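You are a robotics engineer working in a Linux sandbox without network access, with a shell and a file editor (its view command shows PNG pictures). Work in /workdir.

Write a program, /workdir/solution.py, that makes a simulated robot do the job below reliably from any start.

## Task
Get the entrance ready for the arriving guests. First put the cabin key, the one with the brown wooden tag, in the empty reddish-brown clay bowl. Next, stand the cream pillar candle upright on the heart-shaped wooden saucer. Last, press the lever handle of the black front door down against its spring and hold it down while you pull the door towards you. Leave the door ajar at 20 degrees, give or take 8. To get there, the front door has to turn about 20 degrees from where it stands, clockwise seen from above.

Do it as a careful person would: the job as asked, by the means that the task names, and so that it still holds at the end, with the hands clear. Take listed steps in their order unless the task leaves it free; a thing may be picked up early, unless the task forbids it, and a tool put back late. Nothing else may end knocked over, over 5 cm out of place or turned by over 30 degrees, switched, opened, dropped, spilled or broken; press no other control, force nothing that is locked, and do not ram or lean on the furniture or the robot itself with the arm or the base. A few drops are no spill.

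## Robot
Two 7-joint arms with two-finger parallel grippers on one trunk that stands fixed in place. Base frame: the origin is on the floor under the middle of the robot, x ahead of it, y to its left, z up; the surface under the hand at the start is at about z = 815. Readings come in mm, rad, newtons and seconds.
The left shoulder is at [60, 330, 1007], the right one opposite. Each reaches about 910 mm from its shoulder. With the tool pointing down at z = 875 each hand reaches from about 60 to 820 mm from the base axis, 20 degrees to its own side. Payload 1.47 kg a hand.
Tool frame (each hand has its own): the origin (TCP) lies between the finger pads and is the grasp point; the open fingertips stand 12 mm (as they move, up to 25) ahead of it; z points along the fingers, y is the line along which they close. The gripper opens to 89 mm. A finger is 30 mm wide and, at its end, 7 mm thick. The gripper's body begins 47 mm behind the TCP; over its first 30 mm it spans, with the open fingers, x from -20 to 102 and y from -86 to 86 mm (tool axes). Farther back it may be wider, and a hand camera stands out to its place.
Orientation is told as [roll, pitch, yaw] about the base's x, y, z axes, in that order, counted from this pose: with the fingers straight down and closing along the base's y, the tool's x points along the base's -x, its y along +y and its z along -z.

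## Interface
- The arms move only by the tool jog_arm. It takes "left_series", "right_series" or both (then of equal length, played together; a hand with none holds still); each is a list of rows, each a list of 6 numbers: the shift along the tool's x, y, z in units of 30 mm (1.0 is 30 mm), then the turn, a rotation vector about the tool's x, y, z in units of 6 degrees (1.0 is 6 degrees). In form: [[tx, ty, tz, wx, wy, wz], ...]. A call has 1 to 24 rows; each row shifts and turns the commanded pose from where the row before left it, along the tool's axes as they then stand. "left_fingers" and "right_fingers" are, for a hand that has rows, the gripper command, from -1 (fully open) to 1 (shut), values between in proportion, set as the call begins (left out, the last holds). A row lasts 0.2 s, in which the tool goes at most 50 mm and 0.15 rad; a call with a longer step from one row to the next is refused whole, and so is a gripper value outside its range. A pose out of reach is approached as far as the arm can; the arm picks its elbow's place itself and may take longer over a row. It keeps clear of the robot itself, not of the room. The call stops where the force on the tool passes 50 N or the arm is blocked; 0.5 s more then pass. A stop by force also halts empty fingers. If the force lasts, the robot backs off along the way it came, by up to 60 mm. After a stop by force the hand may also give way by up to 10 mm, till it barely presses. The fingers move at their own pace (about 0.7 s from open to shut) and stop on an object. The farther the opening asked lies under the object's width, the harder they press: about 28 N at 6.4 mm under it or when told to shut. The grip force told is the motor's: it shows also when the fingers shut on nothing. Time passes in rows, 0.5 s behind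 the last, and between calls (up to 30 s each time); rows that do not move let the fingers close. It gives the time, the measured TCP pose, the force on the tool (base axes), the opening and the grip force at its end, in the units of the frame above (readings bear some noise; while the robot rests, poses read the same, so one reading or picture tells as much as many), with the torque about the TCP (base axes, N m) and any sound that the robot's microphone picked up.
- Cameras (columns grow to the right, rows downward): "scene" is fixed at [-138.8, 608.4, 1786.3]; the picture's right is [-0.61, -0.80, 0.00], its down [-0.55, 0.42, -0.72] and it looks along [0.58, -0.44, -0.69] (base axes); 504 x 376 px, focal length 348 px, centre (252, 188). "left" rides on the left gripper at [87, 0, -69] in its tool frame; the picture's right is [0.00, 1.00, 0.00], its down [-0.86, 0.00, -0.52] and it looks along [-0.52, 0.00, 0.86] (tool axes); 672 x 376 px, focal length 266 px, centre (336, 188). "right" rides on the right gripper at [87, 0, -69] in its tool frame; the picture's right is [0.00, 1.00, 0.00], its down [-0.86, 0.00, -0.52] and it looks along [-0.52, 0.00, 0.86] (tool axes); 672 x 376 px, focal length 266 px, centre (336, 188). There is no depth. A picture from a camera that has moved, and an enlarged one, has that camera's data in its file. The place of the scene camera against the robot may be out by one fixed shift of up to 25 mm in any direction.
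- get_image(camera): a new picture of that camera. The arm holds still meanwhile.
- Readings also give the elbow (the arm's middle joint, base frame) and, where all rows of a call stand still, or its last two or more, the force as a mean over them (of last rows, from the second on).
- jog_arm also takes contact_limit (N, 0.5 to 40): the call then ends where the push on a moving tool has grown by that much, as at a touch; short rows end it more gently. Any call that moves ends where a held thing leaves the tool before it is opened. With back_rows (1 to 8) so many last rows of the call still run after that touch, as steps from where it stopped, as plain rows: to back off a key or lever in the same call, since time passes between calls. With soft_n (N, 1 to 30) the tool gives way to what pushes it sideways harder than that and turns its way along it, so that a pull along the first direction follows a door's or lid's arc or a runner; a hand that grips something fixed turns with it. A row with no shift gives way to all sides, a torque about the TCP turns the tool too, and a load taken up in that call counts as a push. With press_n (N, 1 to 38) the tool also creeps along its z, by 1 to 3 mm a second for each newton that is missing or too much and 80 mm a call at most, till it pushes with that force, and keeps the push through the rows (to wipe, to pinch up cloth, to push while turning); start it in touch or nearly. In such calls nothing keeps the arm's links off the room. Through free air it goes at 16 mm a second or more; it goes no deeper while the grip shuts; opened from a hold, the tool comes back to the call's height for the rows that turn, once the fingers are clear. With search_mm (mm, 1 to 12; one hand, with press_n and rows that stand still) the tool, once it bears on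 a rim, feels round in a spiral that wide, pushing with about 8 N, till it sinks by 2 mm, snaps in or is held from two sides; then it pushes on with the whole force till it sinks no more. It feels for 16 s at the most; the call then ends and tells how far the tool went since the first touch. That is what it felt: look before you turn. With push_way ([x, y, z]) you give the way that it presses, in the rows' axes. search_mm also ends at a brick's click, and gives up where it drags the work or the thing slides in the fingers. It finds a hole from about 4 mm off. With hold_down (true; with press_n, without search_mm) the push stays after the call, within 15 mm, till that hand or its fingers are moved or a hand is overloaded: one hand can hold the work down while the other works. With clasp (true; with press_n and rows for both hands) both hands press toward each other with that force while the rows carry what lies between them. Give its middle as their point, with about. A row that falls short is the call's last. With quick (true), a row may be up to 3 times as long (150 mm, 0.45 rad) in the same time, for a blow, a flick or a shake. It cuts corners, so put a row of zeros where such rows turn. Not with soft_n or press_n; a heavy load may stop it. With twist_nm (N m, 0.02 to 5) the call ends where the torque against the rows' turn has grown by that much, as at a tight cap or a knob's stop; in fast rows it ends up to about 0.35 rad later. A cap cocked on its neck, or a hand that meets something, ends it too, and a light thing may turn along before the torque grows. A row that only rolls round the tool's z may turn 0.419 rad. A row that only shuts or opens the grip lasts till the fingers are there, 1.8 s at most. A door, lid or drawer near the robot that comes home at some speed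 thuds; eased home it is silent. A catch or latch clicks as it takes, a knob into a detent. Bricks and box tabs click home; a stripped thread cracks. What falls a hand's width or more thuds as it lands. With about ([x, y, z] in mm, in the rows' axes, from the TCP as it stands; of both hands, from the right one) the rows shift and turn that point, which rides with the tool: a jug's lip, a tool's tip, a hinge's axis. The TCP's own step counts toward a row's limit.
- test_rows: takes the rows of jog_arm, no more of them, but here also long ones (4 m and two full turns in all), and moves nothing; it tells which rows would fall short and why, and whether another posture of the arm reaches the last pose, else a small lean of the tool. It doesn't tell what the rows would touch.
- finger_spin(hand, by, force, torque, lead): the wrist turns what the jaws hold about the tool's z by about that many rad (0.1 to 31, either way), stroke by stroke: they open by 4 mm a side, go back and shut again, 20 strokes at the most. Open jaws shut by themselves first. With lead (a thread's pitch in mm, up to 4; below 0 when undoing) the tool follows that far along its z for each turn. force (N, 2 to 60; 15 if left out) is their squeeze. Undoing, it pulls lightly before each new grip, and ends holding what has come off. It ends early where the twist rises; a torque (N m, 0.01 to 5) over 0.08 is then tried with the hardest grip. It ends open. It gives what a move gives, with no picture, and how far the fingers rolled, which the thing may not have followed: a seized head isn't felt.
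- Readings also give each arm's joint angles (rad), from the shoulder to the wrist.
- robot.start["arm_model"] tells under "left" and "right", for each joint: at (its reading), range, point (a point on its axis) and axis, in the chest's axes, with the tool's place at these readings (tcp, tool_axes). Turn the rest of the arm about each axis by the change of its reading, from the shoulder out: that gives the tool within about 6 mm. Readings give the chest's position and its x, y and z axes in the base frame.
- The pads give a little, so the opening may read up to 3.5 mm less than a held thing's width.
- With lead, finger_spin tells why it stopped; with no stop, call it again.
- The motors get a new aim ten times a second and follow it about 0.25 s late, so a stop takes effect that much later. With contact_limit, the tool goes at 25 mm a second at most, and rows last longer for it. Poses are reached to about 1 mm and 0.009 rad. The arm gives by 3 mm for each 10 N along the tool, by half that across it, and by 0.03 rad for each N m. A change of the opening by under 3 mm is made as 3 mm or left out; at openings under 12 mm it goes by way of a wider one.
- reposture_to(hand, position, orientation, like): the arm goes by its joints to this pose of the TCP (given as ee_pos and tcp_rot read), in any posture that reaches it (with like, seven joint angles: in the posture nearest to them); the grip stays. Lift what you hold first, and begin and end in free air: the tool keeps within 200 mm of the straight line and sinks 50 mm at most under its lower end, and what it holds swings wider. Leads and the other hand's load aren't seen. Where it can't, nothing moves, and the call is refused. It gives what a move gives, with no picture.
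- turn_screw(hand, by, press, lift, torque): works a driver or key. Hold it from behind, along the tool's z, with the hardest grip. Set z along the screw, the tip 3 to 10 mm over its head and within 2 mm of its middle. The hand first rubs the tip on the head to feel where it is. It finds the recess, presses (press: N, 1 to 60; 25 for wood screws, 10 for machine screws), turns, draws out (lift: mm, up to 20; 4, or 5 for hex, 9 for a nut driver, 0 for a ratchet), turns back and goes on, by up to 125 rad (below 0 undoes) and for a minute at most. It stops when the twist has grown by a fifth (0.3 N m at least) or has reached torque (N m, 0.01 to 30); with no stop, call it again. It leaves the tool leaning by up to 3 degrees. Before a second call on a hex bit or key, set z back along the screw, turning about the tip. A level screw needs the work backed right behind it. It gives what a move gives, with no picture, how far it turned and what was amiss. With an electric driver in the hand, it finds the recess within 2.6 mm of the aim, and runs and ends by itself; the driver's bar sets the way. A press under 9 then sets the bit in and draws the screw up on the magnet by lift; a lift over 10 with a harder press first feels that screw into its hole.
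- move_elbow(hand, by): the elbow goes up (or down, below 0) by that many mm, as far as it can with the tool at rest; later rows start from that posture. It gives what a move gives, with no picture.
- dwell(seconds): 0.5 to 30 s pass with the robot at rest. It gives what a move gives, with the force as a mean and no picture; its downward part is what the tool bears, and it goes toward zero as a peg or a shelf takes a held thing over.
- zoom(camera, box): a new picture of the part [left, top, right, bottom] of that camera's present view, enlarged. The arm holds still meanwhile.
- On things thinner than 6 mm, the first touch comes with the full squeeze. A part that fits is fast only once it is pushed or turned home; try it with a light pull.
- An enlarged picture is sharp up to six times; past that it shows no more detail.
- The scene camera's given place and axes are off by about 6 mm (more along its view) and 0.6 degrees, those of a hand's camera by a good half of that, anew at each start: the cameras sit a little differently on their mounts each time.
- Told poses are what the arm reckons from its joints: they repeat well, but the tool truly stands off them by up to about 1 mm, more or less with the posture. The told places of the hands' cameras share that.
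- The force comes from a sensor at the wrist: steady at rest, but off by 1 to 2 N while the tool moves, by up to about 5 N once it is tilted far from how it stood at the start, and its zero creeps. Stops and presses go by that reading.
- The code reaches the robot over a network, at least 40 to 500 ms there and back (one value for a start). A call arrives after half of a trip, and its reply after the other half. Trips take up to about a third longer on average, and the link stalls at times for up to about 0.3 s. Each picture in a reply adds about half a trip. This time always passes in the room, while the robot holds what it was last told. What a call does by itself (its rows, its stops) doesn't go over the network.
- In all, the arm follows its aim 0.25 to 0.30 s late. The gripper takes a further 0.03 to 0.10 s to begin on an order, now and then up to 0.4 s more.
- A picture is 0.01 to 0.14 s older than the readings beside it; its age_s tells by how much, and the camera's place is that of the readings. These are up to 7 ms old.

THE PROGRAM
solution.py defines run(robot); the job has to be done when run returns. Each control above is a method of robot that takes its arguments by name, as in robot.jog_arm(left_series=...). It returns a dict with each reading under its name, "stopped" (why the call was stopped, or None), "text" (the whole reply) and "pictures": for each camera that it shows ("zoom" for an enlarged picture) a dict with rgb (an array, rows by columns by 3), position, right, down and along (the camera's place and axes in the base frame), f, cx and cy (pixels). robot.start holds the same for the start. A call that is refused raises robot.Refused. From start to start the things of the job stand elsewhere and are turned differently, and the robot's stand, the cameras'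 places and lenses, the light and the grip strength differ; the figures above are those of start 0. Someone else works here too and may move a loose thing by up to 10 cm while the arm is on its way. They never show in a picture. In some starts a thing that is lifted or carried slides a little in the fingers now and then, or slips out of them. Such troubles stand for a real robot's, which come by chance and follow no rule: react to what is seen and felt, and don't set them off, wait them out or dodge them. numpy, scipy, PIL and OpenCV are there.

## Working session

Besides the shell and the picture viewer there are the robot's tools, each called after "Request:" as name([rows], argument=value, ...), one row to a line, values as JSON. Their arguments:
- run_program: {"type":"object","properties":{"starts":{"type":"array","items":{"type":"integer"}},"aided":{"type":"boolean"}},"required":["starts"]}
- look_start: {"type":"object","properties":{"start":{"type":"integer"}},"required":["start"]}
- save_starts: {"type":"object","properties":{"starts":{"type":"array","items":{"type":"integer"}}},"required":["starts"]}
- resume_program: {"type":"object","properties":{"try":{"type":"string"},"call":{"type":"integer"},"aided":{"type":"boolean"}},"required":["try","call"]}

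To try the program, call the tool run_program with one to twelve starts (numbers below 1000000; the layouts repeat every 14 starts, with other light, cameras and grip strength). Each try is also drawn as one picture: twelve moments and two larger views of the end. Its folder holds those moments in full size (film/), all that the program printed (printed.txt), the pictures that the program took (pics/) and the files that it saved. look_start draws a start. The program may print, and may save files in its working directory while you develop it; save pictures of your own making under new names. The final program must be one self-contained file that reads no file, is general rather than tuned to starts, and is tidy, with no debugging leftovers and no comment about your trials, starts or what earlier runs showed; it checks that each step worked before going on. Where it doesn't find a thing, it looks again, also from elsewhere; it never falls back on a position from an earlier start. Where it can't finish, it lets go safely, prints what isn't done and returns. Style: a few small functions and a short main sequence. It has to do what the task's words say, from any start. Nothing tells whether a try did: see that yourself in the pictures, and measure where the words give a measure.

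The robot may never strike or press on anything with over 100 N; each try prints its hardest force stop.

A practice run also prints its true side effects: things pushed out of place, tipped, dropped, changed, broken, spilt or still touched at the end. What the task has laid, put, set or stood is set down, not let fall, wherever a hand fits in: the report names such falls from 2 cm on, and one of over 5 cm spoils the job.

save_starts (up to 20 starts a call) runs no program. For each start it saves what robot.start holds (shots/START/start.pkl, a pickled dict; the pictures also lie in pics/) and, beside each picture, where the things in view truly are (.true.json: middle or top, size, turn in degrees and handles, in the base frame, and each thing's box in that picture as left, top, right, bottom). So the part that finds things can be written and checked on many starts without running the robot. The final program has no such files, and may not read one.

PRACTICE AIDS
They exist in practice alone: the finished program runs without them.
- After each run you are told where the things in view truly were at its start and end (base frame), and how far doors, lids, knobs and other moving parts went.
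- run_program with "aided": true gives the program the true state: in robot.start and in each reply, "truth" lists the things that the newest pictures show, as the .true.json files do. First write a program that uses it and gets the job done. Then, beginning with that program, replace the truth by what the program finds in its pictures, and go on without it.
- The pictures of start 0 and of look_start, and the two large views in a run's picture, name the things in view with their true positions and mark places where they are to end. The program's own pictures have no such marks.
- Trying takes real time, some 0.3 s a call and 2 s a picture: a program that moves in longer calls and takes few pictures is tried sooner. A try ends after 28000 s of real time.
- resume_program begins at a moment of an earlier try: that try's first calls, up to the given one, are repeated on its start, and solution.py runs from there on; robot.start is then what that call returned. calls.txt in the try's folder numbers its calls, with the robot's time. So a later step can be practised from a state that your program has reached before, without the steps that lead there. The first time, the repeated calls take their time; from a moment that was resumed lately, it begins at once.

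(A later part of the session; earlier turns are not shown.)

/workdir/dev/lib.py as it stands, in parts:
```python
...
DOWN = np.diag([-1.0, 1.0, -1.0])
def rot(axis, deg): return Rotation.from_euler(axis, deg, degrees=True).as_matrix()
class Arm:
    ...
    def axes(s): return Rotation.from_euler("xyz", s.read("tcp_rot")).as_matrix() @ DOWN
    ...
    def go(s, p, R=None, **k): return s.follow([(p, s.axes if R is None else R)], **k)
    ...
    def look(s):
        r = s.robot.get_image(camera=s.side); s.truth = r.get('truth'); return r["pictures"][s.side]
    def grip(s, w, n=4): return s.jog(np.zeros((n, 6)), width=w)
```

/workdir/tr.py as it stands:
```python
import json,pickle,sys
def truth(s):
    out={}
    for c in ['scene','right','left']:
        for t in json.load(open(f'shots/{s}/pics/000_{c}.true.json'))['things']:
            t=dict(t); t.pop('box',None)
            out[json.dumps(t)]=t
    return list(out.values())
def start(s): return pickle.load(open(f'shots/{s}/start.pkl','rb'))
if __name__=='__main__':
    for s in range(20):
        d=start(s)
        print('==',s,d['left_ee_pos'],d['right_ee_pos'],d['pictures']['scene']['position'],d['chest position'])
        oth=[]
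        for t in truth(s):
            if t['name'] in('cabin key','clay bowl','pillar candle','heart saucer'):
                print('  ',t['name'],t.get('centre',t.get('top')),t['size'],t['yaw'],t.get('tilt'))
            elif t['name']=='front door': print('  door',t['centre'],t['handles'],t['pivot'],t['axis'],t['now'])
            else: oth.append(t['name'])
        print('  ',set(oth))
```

```bash
cd /workdir; ls runs runs/002_start0 runs/002_start0/pics; grep -v "^\[{\|^right_\|^chest\|^left_" runs/002_start0/printed.txt | cut -c1-420; python3 -c "
import cv2,numpy as np,glob
fs=sorted(glob.glob('runs/002_start0/pics/*left.png'));print(fs)
ims=[cv2.imread(f) for f in fs][-11:-2]
cv2.imwrite('/tmp/a.jpg',np.vstack([np.hstack(ims[i:i+3]) for i in (0,3,6)]))"
```

```text
runs:
002_start0

runs/002_start0:
calls.txt
film
film.png
pics
printed.txt
solution.py

runs/002_start0/pics:
000_left.json
000_left.png
000_right.json
000_right.png
000_scene.json
000_scene.png
003_left.json
003_left.png
005_left.json
005_left.png
007_left.json
007_left.png
009_left.json
009_left.png
012_left.json
012_left.png
014_left.json
014_left.png
017_left.json
017_left.png
024_left.json
024_left.png
034_left.json
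034_left.png
039_left.json
039_left.png
042_left.json
042_left.png
5.6 left [ 419.7  480.2 1150.1] [ 0.61 -0.01 -0.96] F [-0.6 -0.3  0.9] T [ 0.03 -0.03 -0.04] w 88.7 0.2 q [-0.39 -0.74  0.05  2.38 -0.14  0.9   1.89] None
t: 5.6
7.3 left [ 419.4  329.6 1149.5] [ 0.62 -0.   -0.96] F [-0.6  0.2  1.1] T [-0.03 -0.01 -0.08] w 88.7 0.1 q [-0.33 -0.83  0.37  2.37 -0.07  1.05  2.2 ] None
t: 7.3
left joints allow a turn about the tool's z of: [5.934, -1.745]
8.8 left [ 521.   399.7 1100.4] [ 0.61 -0.   -0.96] F [-0.8 -0.2  1.3] T [ 0.01 -0.03 -0.05] w 88.7 0.0 q [-0.48 -0.46  0.38  2.3  -0.18  0.74  2.18] None
10.5 left [ 586.3  452.7 1102.7] [ 0.61  0.   -1.57] F [-0.1 -0.6  0.5] T [0.14 0.   0.02] w 88.7 0.1 q [-0.22 -0.21 -0.05  2.11  0.23  0.65  1.17] None
11.9 left [ 614.6  452.2 1062.3] [ 0.61  0.   -1.57] F [ 0.1 -0.4  0.4] T [0.13 0.02 0.01] w 54.7 0.0 q [-0.2  -0.09 -0.04  2.11  0.27  0.54  1.13] None
14.6 left [ 643.6  451.6 1019.7] [ 0.61  0.   -1.57] F [-0.1 -0.5  0.4] T [0.12 0.01 0.  ] w 54.7 0.1 q [-0.19  0.04 -0.04  2.09  0.31  0.43  1.1 ] None
t: 14.6
left joints allow a turn about the tool's z of: [4.189, -1.92]
16.5 left [ 643.8  451.5 1020.5] [ 0.61  0.   -1.57] F [ 0.3 -0.8  2.4] T [ 0.27 -0.03  0.04] w 15.7 28.1 q [-0.19  0.04 -0.04  2.08  0.3   0.44  1.1 ] None
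t: 16.5
left joints allow a turn about the tool's z of: [4.189, -1.92]
18.4 left [ 644.3  451.1 1010.4] [ 0.62 -0.15 -1.58] F [ 0.4 -0.6  4.6] T [ 0.57 -0.23 -0.37] w 15.7 28.1 q [-0.23  0.07 -0.03  2.05  0.6   0.51  0.9 ] None
['chest position: [-0.0, 0.1, 1007.1]', 'chest axes: [[1.0, 0.0, 0.0001], [0.0, 1.0, 0.0001], [-0.0001, -0.0001, 1.0]]']
20.4 left [644.7 448.2 995.7] [ 0.62 -0.35 -1.58] F [ 0.7 -0.3  6.1] T [ 0.77 -0.48 -0.54] w 15.7 27.9 q [-0.28  0.12 -0.03  2.01  0.85  0.64  0.76] None
['chest position: [-0.0, 0.1, 1007.1]', 'chest axes: [[1.0, 0.0, 0.0002], [0.0, 1.0, 0.0001], [-0.0002, -0.0001, 1.0]]']
22.2 left [644.1 443.6 983.3] [ 0.62 -0.52 -1.58] F [1.  1.5 8.5] T [ 0.69 -0.59 -0.57] w 16.0 27.8 q [-0.33  0.17 -0.03  1.99  1.01  0.77  0.69] None
['chest position: [-0.1, 0.1, 1007.1]', 'chest axes: [[1.0, 0.0, 0.0002], [0.0, 1.0, 0.0001], [-0.0002, -0.0001, 1.0]]']
23.8 left [644.  439.9 976.8] [ 0.61 -0.62 -1.57] F [2.1 3.6 9.5] T [ 0.58 -0.69 -0.67] w 16.4 28.0 q [-0.36  0.2  -0.03  1.98  1.09  0.84  0.67] None
['chest position: [-0.1, 0.2, 1007.1]', 'chest axes: [[1.0, 0.0, 0.0002], [0.0, 1.0, 0.0], [-0.0002, 0.0, 1.0]]']
25.2 left [643.8 438.  973.5] [ 0.61 -0.67 -1.57] F [ 2.2  5.5 12.8] T [ 0.35 -0.57 -0.62] w 16.4 27.9 q [-0.37  0.21 -0.03  1.97  1.12  0.87  0.66] None
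['chest position: [-0.2, 0.2, 1007.1]', 'chest axes: [[1.0, 0.0, 0.0003], [0.0, 1.0, 0.0], [-0.0003, 0.0, 1.0]]']
26.8 left [632.3 437.8 972. ] [ 0.61 -0.67 -1.58] F [ 1.9  6.8 12.9] T [ 0.35 -0.59 -0.61] w 16.0 28.0 q [-0.38  0.19 -0.03  2.    1.12  0.89  0.64] None
28.2 left [621.2 438.6 971.1] [ 0.61 -0.66 -1.6 ] F [ 2.3  7.1 12.7] T [ 0.33 -0.54 -0.53] w 15.7 28.0 q [-0.39  0.17 -0.04  2.03  1.11  0.92  0.62] None
29.8 left [598.1 441.2 971. ] [ 0.61 -0.66 -1.64] F [ 2.9  9.  10.8] T [ 0.22 -0.46 -0.47] w 15.7 27.8 q [-0.41  0.12 -0.06  2.08  1.1   0.96  0.57] None
32.0 left [553.4 449.5 970.7] [ 0.61 -0.67 -1.71] F [3.7 9.5 8.8] T [ 0.25 -0.41 -0.43] w 15.7 27.8 q [-0.45  0.05 -0.1   2.16  1.05  1.06  0.5 ] None
34.2 left [508.6 461.2 971. ] [ 0.61 -0.66 -1.77] F [ 4.9 10.2  5.4] T [ 0.41 -0.58 -0.3 ] w 15.7 28.2 q [-0.5  -0.01 -0.15  2.21  0.97  1.18  0.43] None
36.5 left [465.5 475.8 971.2] [ 0.6  -0.66 -1.85] F [4.4 9.2 4.1] T [ 0.39 -0.63 -0.2 ] w 15.7 27.9 q [-0.55 -0.04 -0.2   2.24  0.89  1.29  0.35] None
38.7 left [423.2 493.5 971.3] [ 0.62 -0.67 -1.92] F [ 6.7 11.3  2.8] T [ 0.21 -0.53 -0.19] w 15.7 28.1 q [-0.59 -0.06 -0.26  2.24  0.81  1.41  0.26] None
42.0 left [ 429.3  508.  1019.7] [ 0.6  -0.01 -1.92] F [ 7.7 13.3  1.8] T [ 0.39 -0.28 -0.13] w 15.7 28.2 q [-0.57 -0.47 -0.09  2.48  0.62  0.88  0.23] None
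44.6 left [ 428.8  508.3 1020.1] [ 0.6   0.   -1.92] F [ 0.2 -0.5 -0.3] T [0.1 0.  0. ] w 55.3 0.0 q [-0.57 -0.47 -0.09  2.49  0.61  0.88  0.22] None
45.9 left [ 375.1  522.8 1099.5] [ 0.6  -0.02 -1.92] F [ 0.4 -0.6 -0.5] T [0.1 0.  0. ] w 55.3 0.0 q [-0.64 -0.6  -0.17  2.34  0.49  1.19  0.3 ] None
['runs/002_start0/pics/000_left.png', 'runs/002_start0/pics/003_left.png', 'runs/002_start0/pics/005_left.png', 'runs/002_start0/pics/007_left.png', 'runs/002_start0/pics/009_left.png', 'runs/002_start0/pics/012_left.png', 'runs/002_start0/pics/014_left.png', 'runs/002_start0/pics/017_left.png', 'runs/002_start0/pics/024_left.png', 'runs/002_start0/pics/034_left.png', 'runs/002_start0/pics/039_left.png', 'runs/002_start0/pics/042_left.png']
```

View /tmp/a.jpg

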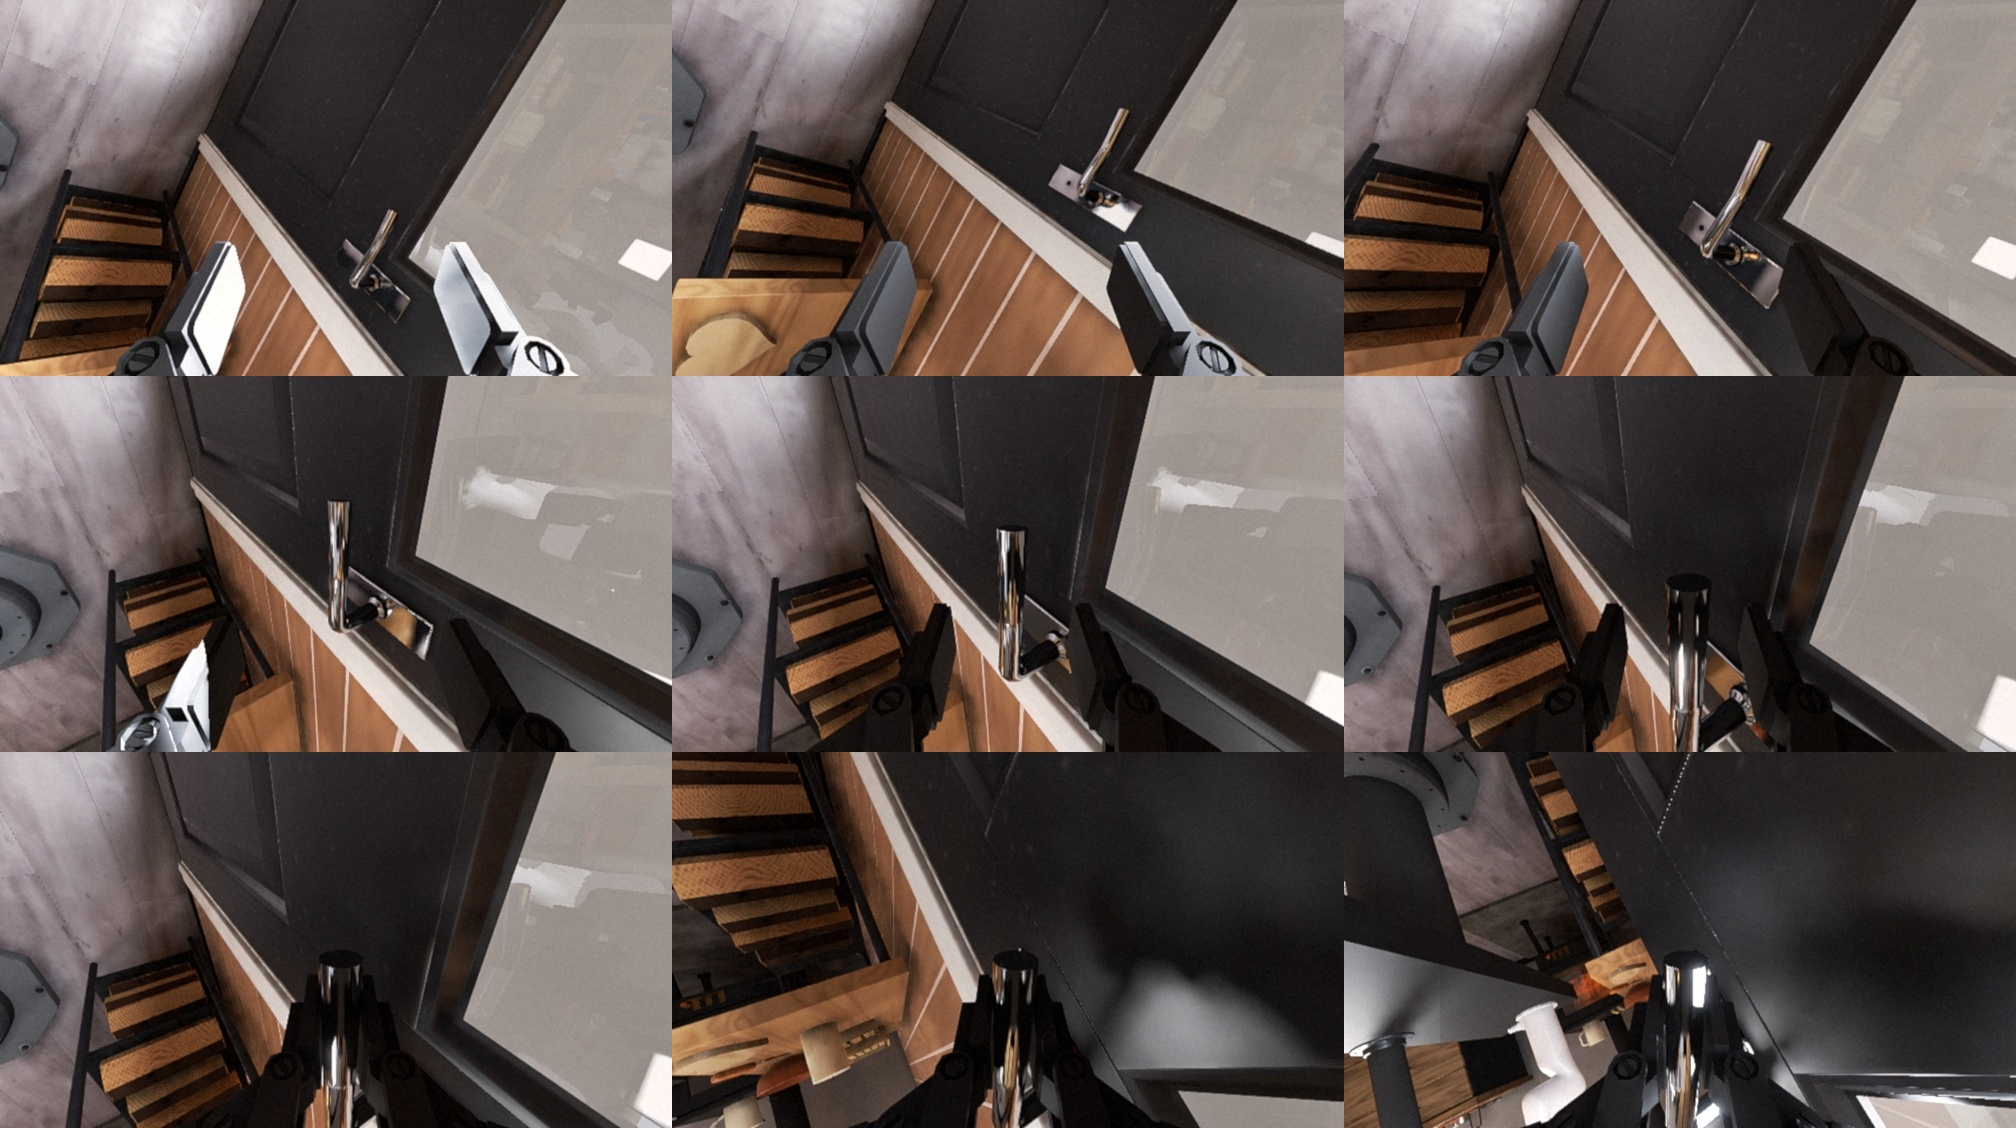

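View /workdir/runs/002_start0/film.png

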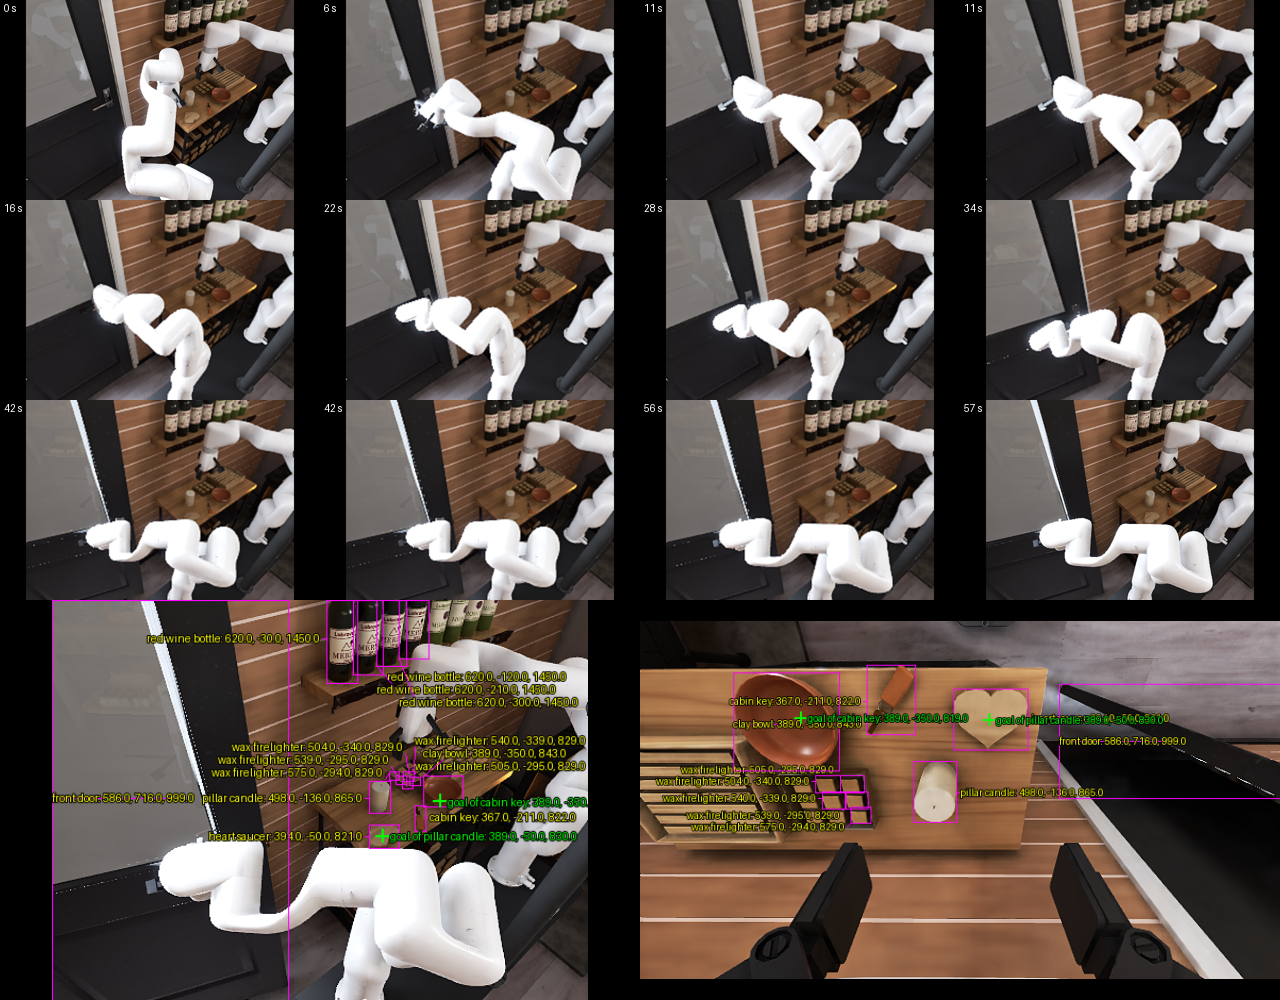

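```bash
cd /workdir; cat > dev/ex2.py <<'E'
def T(tr,n):
    for t in tr:
        if t['name']==n: return np.array(t.get('centre',t.get('top'))),t['yaw'],t.get('tilt'),t.get('foot_top_z')
def run(robot):
    A=Arm(robot,'right'); tr=robot.start['truth']
    sc=robot.start['pictures']['scene']; out=[]
    def zoom(p,h=45):
        d=p-sc['position']; u=sc['cx']+sc['f']*(d@sc['right'])/(d@sc['along']); v=sc['cy']+sc['f']*(d@sc['down'])/(d@sc['along'])
        return robot.zoom(camera='scene',box=[int(u-h),int(v-h*.75),int(u+h),int(v+h*.75)])['pictures']['zoom']
    for yaw,w in((-57,89),(-57,42),(-147,42)):
        A.go([380,-200,1100],rot('z',yaw)@DOWN,width=w); A.grip(w); out.append((A.pos,A.axes,zoom(A.pos+[0,0,50])))
    pickle.dump(out,open('grip.pkl','wb'))
    k,ky,_,_=T(tr,'cabin key'); u=rot('z',ky)[:,0]; tag=k-30*u; tag[2]=842
    R=rot('z',ky-180)@DOWN
    A.go(tag+[0,0,110],R,width=44); A.look(); A.go(tag+[0,0,40]); A.look(); A.go(tag,contact_limit=4); A.look(); A.grip(0); A.look()
    A.go(tag+[0,0,70],step=15); A.look(); print(T(A.truth,'cabin key')); A.grip(0)
    b=T(tr,'clay bowl')[0]
    R=rot('z',-180)@DOWN; p=b-30*R[:,0]; p[2]=912
    A.go(p,R); A.look(); p[2]=840; A.go(p,contact_limit=2,step=3); print(A.last['text'][-300:]); A.look(); print(T(A.truth,'cabin key'),T(A.truth,'clay bowl')); zoom(A.pos,30)
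    for tilt,off in((20,26),(20,20),(30,20),(30,14)):
        p=b-off*R[:,0]; p[2]=912
        A.go(A.pos*[1,1,0]+[0,0,912]); Q=R@rot('y',tilt); print(Q[:,0])
        p=p-20*Q[:,2]+[0,0,-20]
        A.go(p,Q); A.go(p-[0,0,75],contact_limit=2,step=3.2); A.look(); print(tilt,off,T(A.truth,'cabin key'),T(A.truth,'clay bowl'))
    A.grip(38); A.go(A.pos-100*A.axes[:,2],step=15); A.look(); print(T(A.truth,'cabin key'))
    c=T(tr,'pillar candle')[0]; s=T(tr,'heart saucer')[0]
    A.go([380,-300,1000],R); zoom(b,25)
    R=rot('z',0)@DOWN; A.go([400,-150,1000],rot('z',-90)@DOWN); c[2]=980; A.go(c,R,width=89); A.look(); c[2]=935; A.go(c); A.look(); c[2]=882; A.go(c,contact_limit=4); A.look(); A.grip(89); A.grip(0); A.look()
    A.go(c+[0,0,28],step=10); A.grip(0); A.look(); s[2]=910; A.go(s,step=15); A.look(); s[2]=885; A.go(s,step=2,contact_limit=3); A.look(); A.grip(89); s[2]=980; A.go(s,step=20); A.look(); print(T(A.truth,'pillar candle'))
E
cat dev/lib.py dev/ex2.py > solution.py
```

```text
(no output)
```

Request:
run_program(starts=[0], aided=true)

```text
start 0: the program ran to its end; ended at 81 s after 66 calls; force stops 0; side effects: tray saucer was pushed out of place; picture: runs/003_start0/film.png
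truly, at the start (base frame, mm): cabin key middle [367.0, -211.0, 822.0], turned -39.0 degrees; clay bowl top [389.0, -350.0, 819.0], turned 90.0 degrees; pillar candle middle [498.0, -136.0, 865.0], turned 104.0 degrees; heart saucer middle [394.0, -50.0, 821.0], turned 90.0 degrees; front door middle [722.0, 700.0, 999.0], turned to 0.0 degrees (shut 0.0, open 100.0); red wine bottle middle [620.0, -120.0, 1450.0], turned -94.0 degrees; red wine bottle middle [620.0, -30.0, 1450.0], turned -94.0 degrees; red wine bottle middle [620.0, -210.0, 1450.0], turned -102.0 degrees; red wine bottle middle [620.0, -300.0, 1450.0], turned -96.0 degrees; wax firelighter middle [505.0, -295.0, 829.0], turned -89.0 degrees; clay bowl middle [389.0, -350.0, 843.0], turned 90.0 degrees; wax firelighter middle [539.0, -295.0, 829.0], turned -91.0 degrees; wax firelighter middle [504.0, -340.0, 829.0], turned -91.0 degrees; wax firelighter middle [575.0, -294.0, 829.0], turned -92.0 degrees; wax firelighter middle [540.0, -339.0, 829.0], turned -89.0 degrees; firelighter tin middle [539.0, -340.0, 830.0], turned -90.0 degrees
truly, at the end (base frame, mm): cabin key middle [403.0, -350.0, 853.0], turned 0.0 degrees; clay bowl top [388.0, -350.0, 819.0], turned 90.0 degrees; pillar candle middle [394.0, -49.0, 865.0], turned 103.0 degrees; heart saucer middle [336.0, -12.0, 821.0], turned 103.0 degrees; front door middle [722.0, 700.0, 999.0], turned to 0.0 degrees (shut 0.0, open 100.0); wax firelighter middle [505.0, -295.0, 829.0], turned -89.0 degrees; wax firelighter middle [539.0, -295.0, 829.0], turned -91.0 degrees; clay bowl middle [388.0, -350.0, 843.0], turned 90.0 degrees; wax firelighter middle [575.0, -294.0, 829.0], turned -92.0 degrees; wax firelighter middle [504.0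, -340.0, 829.0], turned -91.0 degrees; wax firelighter middle [540.0, -339.0, 829.0], turned -89.0 degrees; firelighter tin middle [539.0, -340.0, 830.0], turned -90.0 degrees; wax firelighter middle [575.0, -338.0, 829.0], turned -94.0 degrees; wax firelighter middle [505.0, -384.0, 829.0], turned -89.0 degrees; wax firelighter middle [540.0, -384.0, 829.0], turned -89.0 degrees; wax firelighter middle [575.0, -384.0, 829.0], turned -92.0 degrees
truly, parts that move: front door turns from 0 (shut) to 100 (open) degrees: 0 at the start, 0 to 0 on the way, 0 at the end
.2 -349.7  943.4] [ 0.    0.53 -3.14] F [-0.2 -0.2 -0.1] T [ 0.03 -0.02  0.02] w 38.0 0.0 q [ 0.38 -1.57 -0.57  3.12 -0.77  1.1   0.41] None
(array([ 403., -350.,  853.]), 0.0, 28, [819.0, 887.0])
56.8 right [ 379.7 -300.7 1000.5] [ 0.   -0.    3.14] F [ 0.2 -0.2  0.1] T [0.01 0.04 0.01] w 38.0 0.1 q [ 0.87 -0.68 -0.62  2.42 -0.38  1.32  0.46] None
60.1 right [ 400.9 -150.1 1000.1] [ 0.   -0.   -1.57] F [0.2 0.  0.3] T [0.   0.03 0.  ] w 38.0 0.1 q [ 1.48 -0.49 -0.85  2.24 -0.38  1.26 -0.75] None
63.4 right [ 498.7 -135.9  979.6] [-0. -0. -0.] F [ 0.  -0.6  0.4] T [0.08 0.01 0.  ] w 88.7 0.1 q [ 2.16 -0.54 -1.51  1.94 -0.56  1.28 -2.3 ] None
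64.5 right [ 497.1 -136.1  934.6] [0. 0. 0.] F [-0.1 -0.4 -0.1] T [ 0.05  0.   -0.01] w 88.7 0.0 q [ 2.2  -0.56 -1.59  2.03 -0.62  1.18 -2.27] None
66.9 right [ 498.3 -135.4  900.5] [ 0. -0.  0.] F [ 0.  -0.6  0.9] T [0.05 0.04 0.  ] w 88.7 0.1 q [ 2.25 -0.59 -1.67  2.07 -0.67  1.1  -2.24] stopped in row 2 (right hand): the force on the tool changed by as much as was asked; the commanded pose now lies on the row's line, as far along as the tool got
68.4 right [ 498.4 -135.4  900.6] [ 0. -0.  0.] F [ 0.2 -0.2  0.1] T [ 0.03  0.04 -0.01] w 88.7 0.1 q [ 2.26 -0.59 -1.68  2.07 -0.67  1.1  -2.24] None
70.2 right [ 498.3 -135.8  900.6] [ 0. -0.  0.] F [ 0.2 -0.8  0.1] T [ 0.1   0.05 -0.01] w 63.5 27.6 q [ 2.25 -0.59 -1.67  2.07 -0.67  1.1  -2.24] None
71.1 right [ 497.7 -135.9  909. ] [0. 0. 0.] F [ 0.1  0.1 -3. ] T [-0.05  0.03 -0.01] w 63.5 28.0 q [ 2.24 -0.59 -1.65  2.06 -0.66  1.12 -2.25] None
72.6 right [ 497.6 -135.8  909.5] [ 0. -0.  0.] F [ 0.6  0.  -3. ] T [ 0.    0.09 -0.01] w 63.5 27.8 q [ 2.24 -0.58 -1.65  2.06 -0.66  1.12 -2.25] None
75.1 right [394.3 -49.9 910.8] [ 0. -0.  0.] F [ 0.3 -0.2 -3. ] T [0.02 0.05 0.  ] w 63.5 27.7 q [ 2.25 -0.49 -1.44  2.23 -0.57  1.06 -2.01] None
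77.2 right [394.1 -49.5 900.5] [ 0. -0.  0.] F [ 0.3 -0.2 -2.2] T [0.01 0.04 0.  ] w 63.5 27.9 q [ 2.27 -0.49 -1.47  2.24 -0.58  1.03 -2.  ] stopped in row 8 (right hand): the force on the tool changed by as much as was asked; the commanded pose now lies on the row's line, as far along as the tool got
79.3 right [394.2 -49.4 900.6] [ 0. -0.  0.] F [0.3 0.  0.2] T [ 0.01  0.05 -0.01] w 88.7 0.1 q [ 2.28 -0.49 -1.48  2.24 -0.58  1.03 -2.  ] None
80.7 right [394.2 -49.9 980. ] [ 0. -0.  0.] F [ 0.2 -0.1 -0.3] T [0.   0.03 0.  ] w 88.7 0.0 q [ 2.14 -0.51 -1.25  2.11 -0.51  1.25 -2.03] None
(array([394., -49., 865.]), 103.0, 0, [815.0, 915.0])
```

```bash
cd /workdir; head -40 runs/003_start0/printed.txt | sed 's/q \[.*\] //' | cut -c1-170; python3 -c "
import cv2,numpy as np,glob,pickle
fs=sorted(glob.glob('runs/003_start0/pics/*right.png'));print(len(fs))
ims=[cv2.imread(fs[i]) for i in (1,3,5,6,7,12,13,15,18)]
cv2.imwrite('/tmp/a.jpg',np.vstack([np.hstack(ims[i:i+3]) for i in (0,3,6)]))
o=[]
for k,(p,R,c) in enumerate(pickle.load(open('runs/003_start0/grip.pkl','rb'))):
    a,b=np.meshgrid(np.arange(-120,120,.4),np.arange(-150,40,.4))
    P=p+a[...,None]*R[:,1 if k<2 else 0]+b[...,None]*R[:,2]-c['position']
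    z=P@c['along']; im=cv2.remap(c['rgb'][...,::-1].copy(),(c['cx']+c['f']*(P@c['right'])/z).astype('f4'),(c['cy']+c['f']*(P@c['down'])/z).astype('f4'),1)
    im=(255*(im/255.)**.6).astype('u1')
    for x in range(-100,101,20):
      for y in range(-140,40,20): cv2.circle(im,(int((x+120)/.4),int((y+150)/.4)),2 if x or y else 4,(0,255,0),-1)
    o.append(im)
zs=[cv2.resize(cv2.imread(f),(600,450)) for f in sorted(glob.glob('runs/003_start0/pics/*zoom*.png'))[-2:]]
cv2.imwrite('/tmp/b.jpg',np.vstack([np.hstack(o),np.hstack(zs+[cv2.resize(cv2.imread(fs[-1]),(600,450))])]))
"
```

```text
2.4 right [ 380.2 -200.9 1100. ] [ 0.    0.01 -1.  ] F [ 0.3  0.5 -0.1] T [-0.08  0.04  0.01] w 88.7 0.1 None
3.8 right [ 380.1 -200.5 1099.9] [-0.    0.   -0.99] F [ 0.   0.2 -0.2] T [-0.03  0.    0.01] w 88.7 0.1 None
5.3 right [ 379.8 -199.  1099.7] [ 0.   -0.   -0.99] F [0.3 0.5 0.5] T [-0.08  0.05  0.  ] w 42.5 0.0 None
6.7 right [ 379.8 -199.1 1099.7] [ 0.   -0.   -0.99] F [0.2 0.4 0.4] T [-0.06  0.04  0.  ] w 42.5 0.0 None
10.0 right [ 380.5 -200.7 1099.6] [ 0.    0.   -2.57] F [0.4 0.1 0.5] T [-0.01  0.06  0.  ] w 42.5 0.1 None
11.4 right [ 380.5 -200.9 1099.6] [ 0.    0.   -2.56] F [ 0.5 -0.1  0.5] T [0.01 0.07 0.  ] w 42.5 0.1 None
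14.3 right [ 343.3 -191.   952.3] [-0.01 -0.    2.46] F [ 0.3 -0.2  0.3] T [0.02 0.06 0.  ] w 42.5 0.1 None
15.6 right [ 343.9 -192.7  882.6] [-0.01 -0.    2.46] F [0.3 0.1 0. ] T [-0.02  0.05  0.01] w 42.5 0.1 None
17.9 right [ 343.3 -191.8  841.2] [-0.01 -0.    2.46] F [ 0.2 -0.3  0.6] T [0.04 0.03 0.  ] w 42.5 0.1 None
19.6 right [ 343.3 -191.8  841.3] [-0.01 -0.    2.46] F [ 0.2 -0.2  0.6] T [0.03 0.05 0.  ] w 28.1 27.8 None
21.4 right [ 343.2 -192.1  912.4] [-0.01 -0.    2.46] F [ 0.1 -0.1 -0.3] T [0.01 0.03 0.  ] w 28.1 27.7 None
(array([ 367., -211.,  893.]), -39.0, 0, [886.0, 900.0])
22.9 right [ 343.3 -192.1  912.1] [-0.01 -0.    2.46] F [ 0.  -0.2 -0.2] T [0.02 0.01 0.01] w 28.1 27.7 None
24.8 right [ 358.6 -350.3  912.2] [ 0.01 -0.    3.14] F [ 0.   0.3 -0.2] T [-0.05  0.01 -0.01] w 28.1 28.0 None
27.8 right [ 359.4 -349.9  884.7] [0.   0.   3.14] F [ 0.5 -0.1  0.3] T [ 0.    0.   -0.02] w 28.1 28.3 stopped in row 12 (right hand): the force on the tool changed by a
 about the tool's z of: [4.014, -3.84]
chest position: [0.1, 0.2, 1007.1]
chest axes: [[1.0, 0.0, 0.0], [0.0, 1.0, 0.0], [0.0, 0.0, 1.0]]
stopped in row 12 (right hand): the force on the tool changed by as much as was asked; the commanded pose now lies on the row's line, as far along as the tool got
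(array([ 390., -350.,  866.]), 0.0, 1, [858.0, 873.0]) (array([ 390., -350.,  819.]), 90.0, None, None)
28.8 right [ 359.1 -350.1  912.5] [ 0.   -0.    3.14] F [ 0.2  0.1 -0.2] T [-0.02  0.03  0.  ] w 28.1 27.8 None
[0.94 0.   0.34]
30.0 right [ 356.1 -349.8  910.2] [-0.    0.35 -3.14] F [ 0.1  0.1 -0.3] T [-0.02  0.03  0.  ] w 28.1 27.3 None
33.3 right [ 356.3 -350.2  873.4] [-0.    0.35 -3.14] F [0.7 0.1 0.2] T [ 0.01  0.04 -0.01] w 28.1 27.6 stopped in row 14 (right hand): the force on the tool changed by a
20 26 (array([ 393., -350.,  863.]), 0.0, 18, [838.0, 888.0]) (array([ 389., -350.,  819.]), 90.0, None, None)
34.4 right [ 355.5 -349.9  911.9] [-0.    0.35 -3.14] F [-0.1 -0.6 -0.6] T [ 0.09 -0.01  0.02] w 28.1 27.8 None
[0.94 0.   0.34]
35.2 right [ 363.1 -349.6  911.8] [ 0.    0.35 -3.14] F [ 0.3 -0.1 -0.2] T [0.02 0.05 0.  ] w 28.1 27.5 None
38.8 right [ 362.7 -350.1  870.4] [ 0.    0.36 -3.14] F [-0.2  0.   1. ] T [0.   0.03 0.  ] w 28.1 28.3 stopped in row 15 (right hand): the force on the tool changed by a
20 20 (array([ 399., -350.,  860.]), 0.0, 18, [835.0, 885.0]) (array([ 389., -349.,  819.]), 90.0, None, None)
39.9 right [ 362.3 -349.7  912.6] [ 0.    0.35 -3.14] F [ 0.3 -0.2 -0.1] T [0.02 0.06 0.01] w 28.1 27.7 None
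[0.87 0.   0.5 ]
40.9 right [ 359.1 -350.1  909. ] [-0.    0.52  3.13] F [ 0.2 -0.2 -0.3] T [0.02 0.03 0.01] w 28.1 27.9 None
44.7 right [ 358.9 -349.7  865.1] [-0.    0.52  3.14] F [-0.3 -0.4 -0.2] T [ 0.05 -0.02  0.03] w 28.1 28.0 stopped in row 16 (right hand): the force on the tool changed b
30 20 (array([ 397., -350.,  861.]), 0.0, 28, [827.0, 895.0]) (array([ 388., -350.,  819.]), 90.0, None, None)
45.8 right [ 359.2 -350.1  912.6] [-0.    0.52  3.14] F [-0.3 -0.2 -0.5] T [ 0.02 -0.04  0.01] w 28.1 28.0 None
[0.87 0.   0.5 ]
46.6 right [ 364.5 -350.3  909.4] [-0.    0.52 -3.14] F [-0.1 -0.4  0. ] T [0.05 0.03 0.03] w 28.1 28.1 None
51.0 right [ 365.7 -349.9  857.1] [-0.    0.52 -3.14] F [-0.7 -0.5  0.9] T [ 0.06 -0.04  0.02] w 28.1 27.0 stopped in row 19 (right hand): the force on the tool changed b
30 14 (array([ 403., -350.,  853.]), 0.0, 28, [819.0, 887.0]) (array([ 388., -350.,  819.]), 90.0, None, None)
21
```

View /tmp/a.jpg

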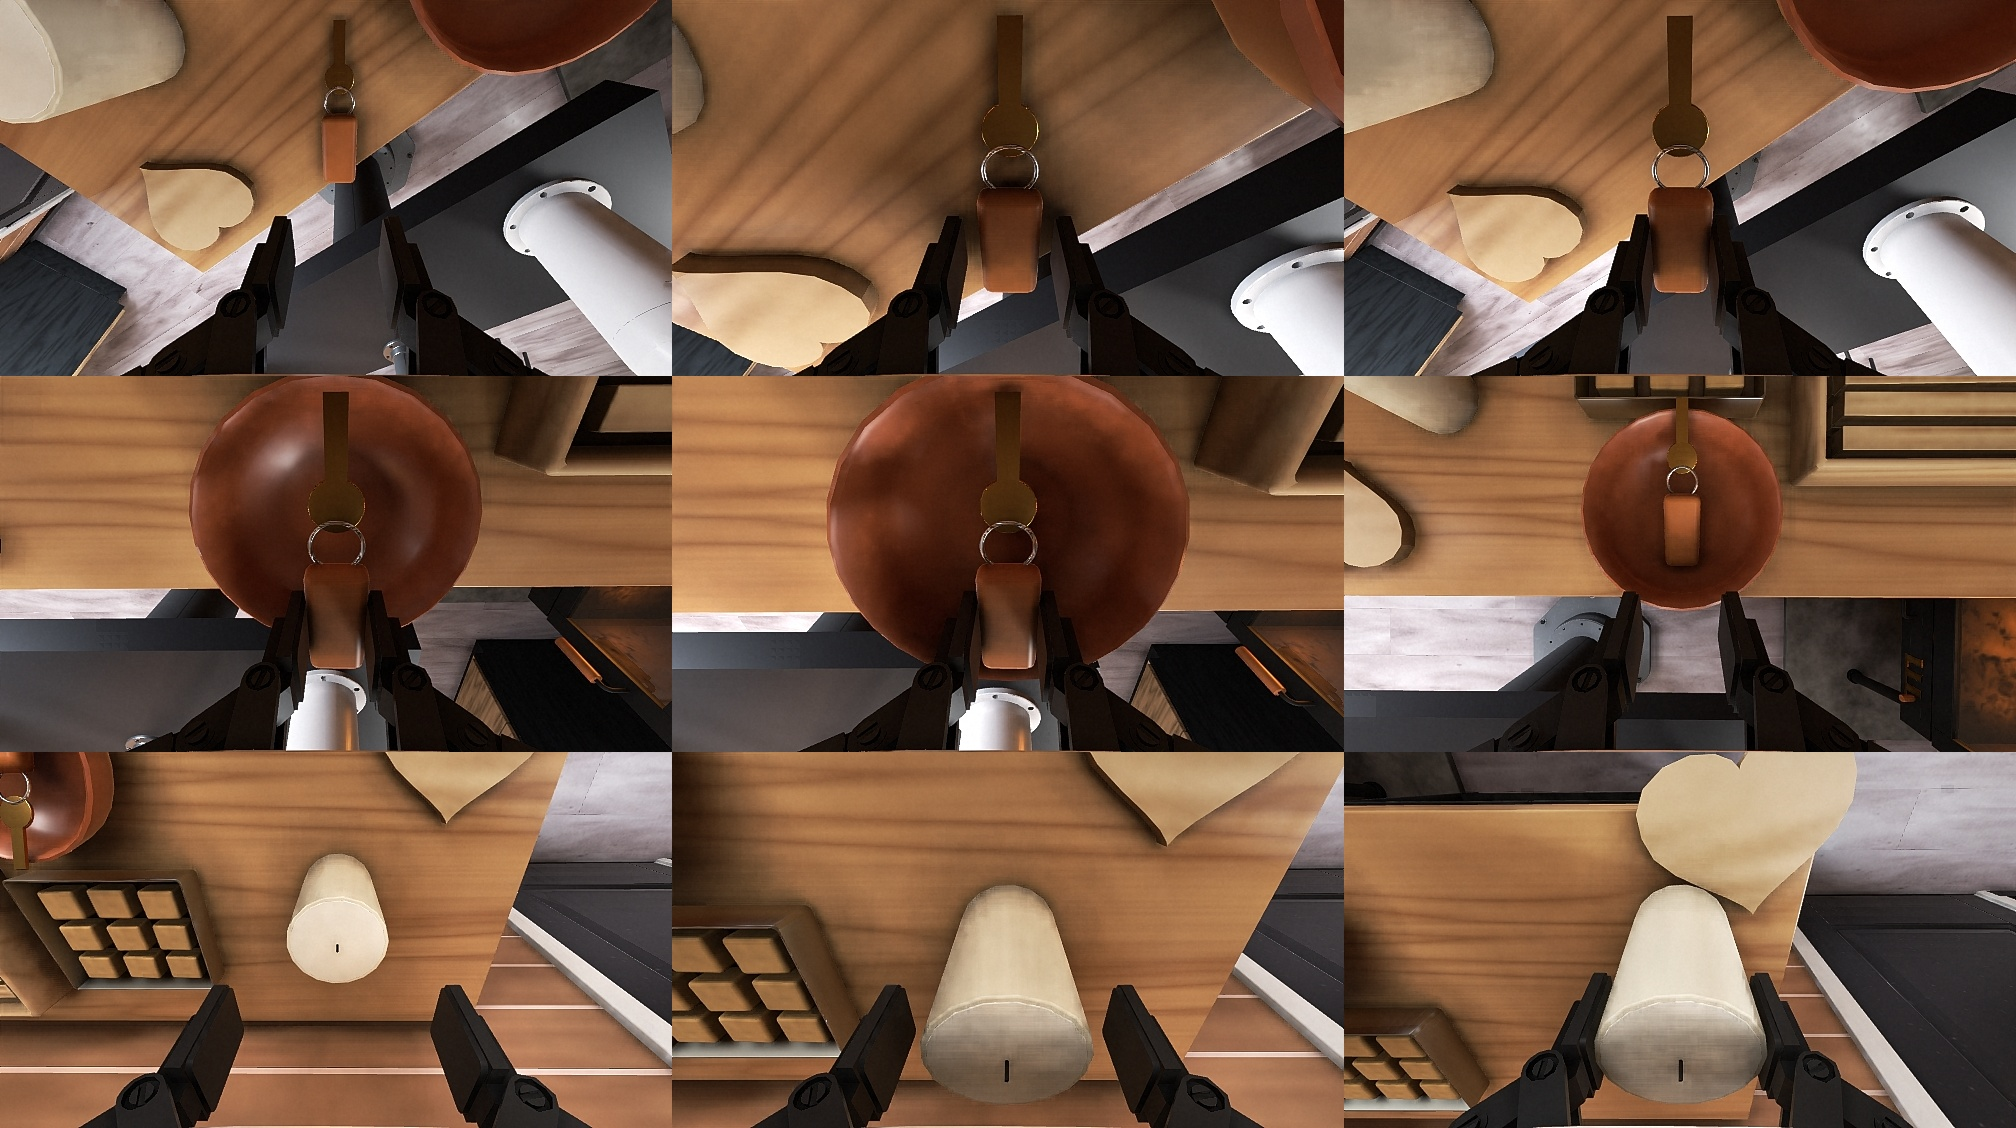

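View /tmp/b.jpg

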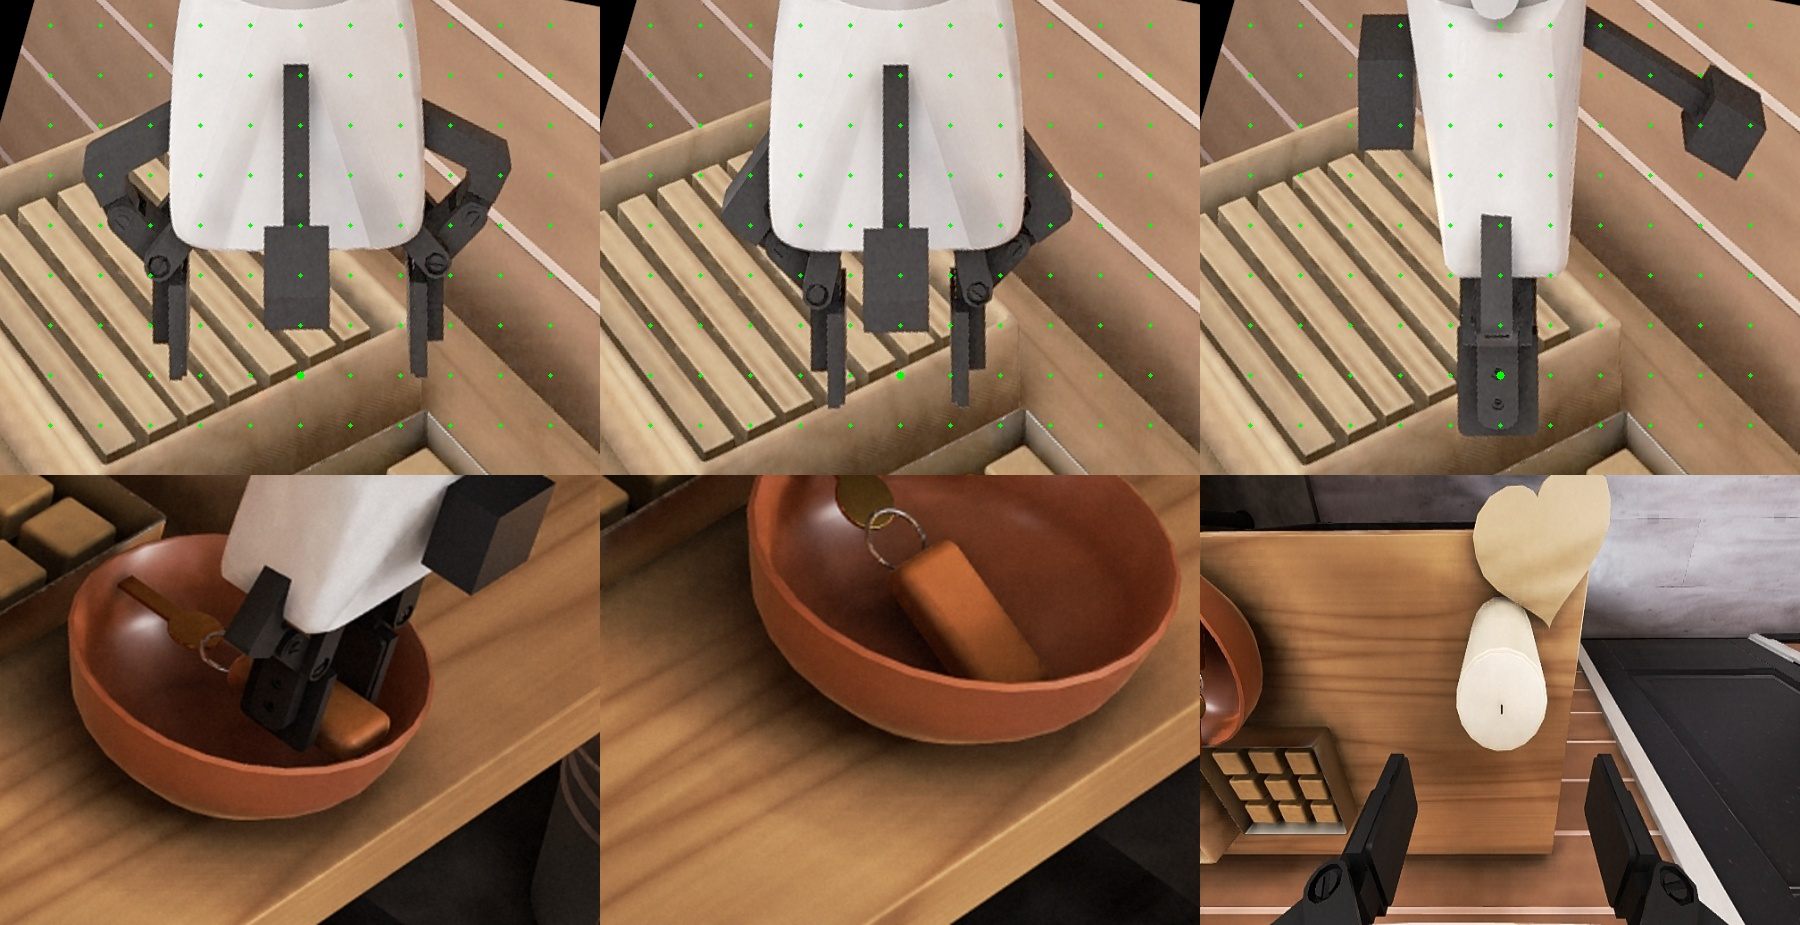

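```bash
cd /workdir
cat > dev/ex3.py <<'E'
def T(tr,n):
    for t in tr:
        if t['name']==n: return np.array(t.get('centre',t.get('top'))),t['yaw'],t.get('tilt'),t.get('foot_top_z')
def run(robot):
    A=Arm(robot,'right'); tr=robot.start['truth']
    c=T(tr,'pillar candle')[0]*[1,1,0]
    for yaw,lim,step in((0,4,35),(0,8,35),(-90,4,4),(-90,8,4),(-180,4,35)):
        A.go(c+[0,0,945],rot('z',yaw)@DOWN); A.go(c+[0,0,870],contact_limit=lim,step=step); A.grip(89); print(T(A.last['truth'],'pillar candle'))
    A.look()
    A.go(c+[0,0,945]); A.go([400,-200,1000])
    for lim in (1,1.5,2,3,4):
        A.go([400,-200,940],contact_limit=lim,step=4); A.go([400,-200,1000],contact_limit=lim,step=30)
E
cat dev/lib.py dev/ex3.py > solution.py; grep -n "" runs/003_start0/calls.txt | sed -n 50,56p | cut -c1-300
```

```text
50:50 64.5 s jog_arm
51:51 64.5 s get_image
52:52 66.9 s jog_arm
53:53 67.0 s get_image
54:54 68.4 s jog_arm
55:55 70.2 s jog_arm
56:56 70.3 s get_image
```

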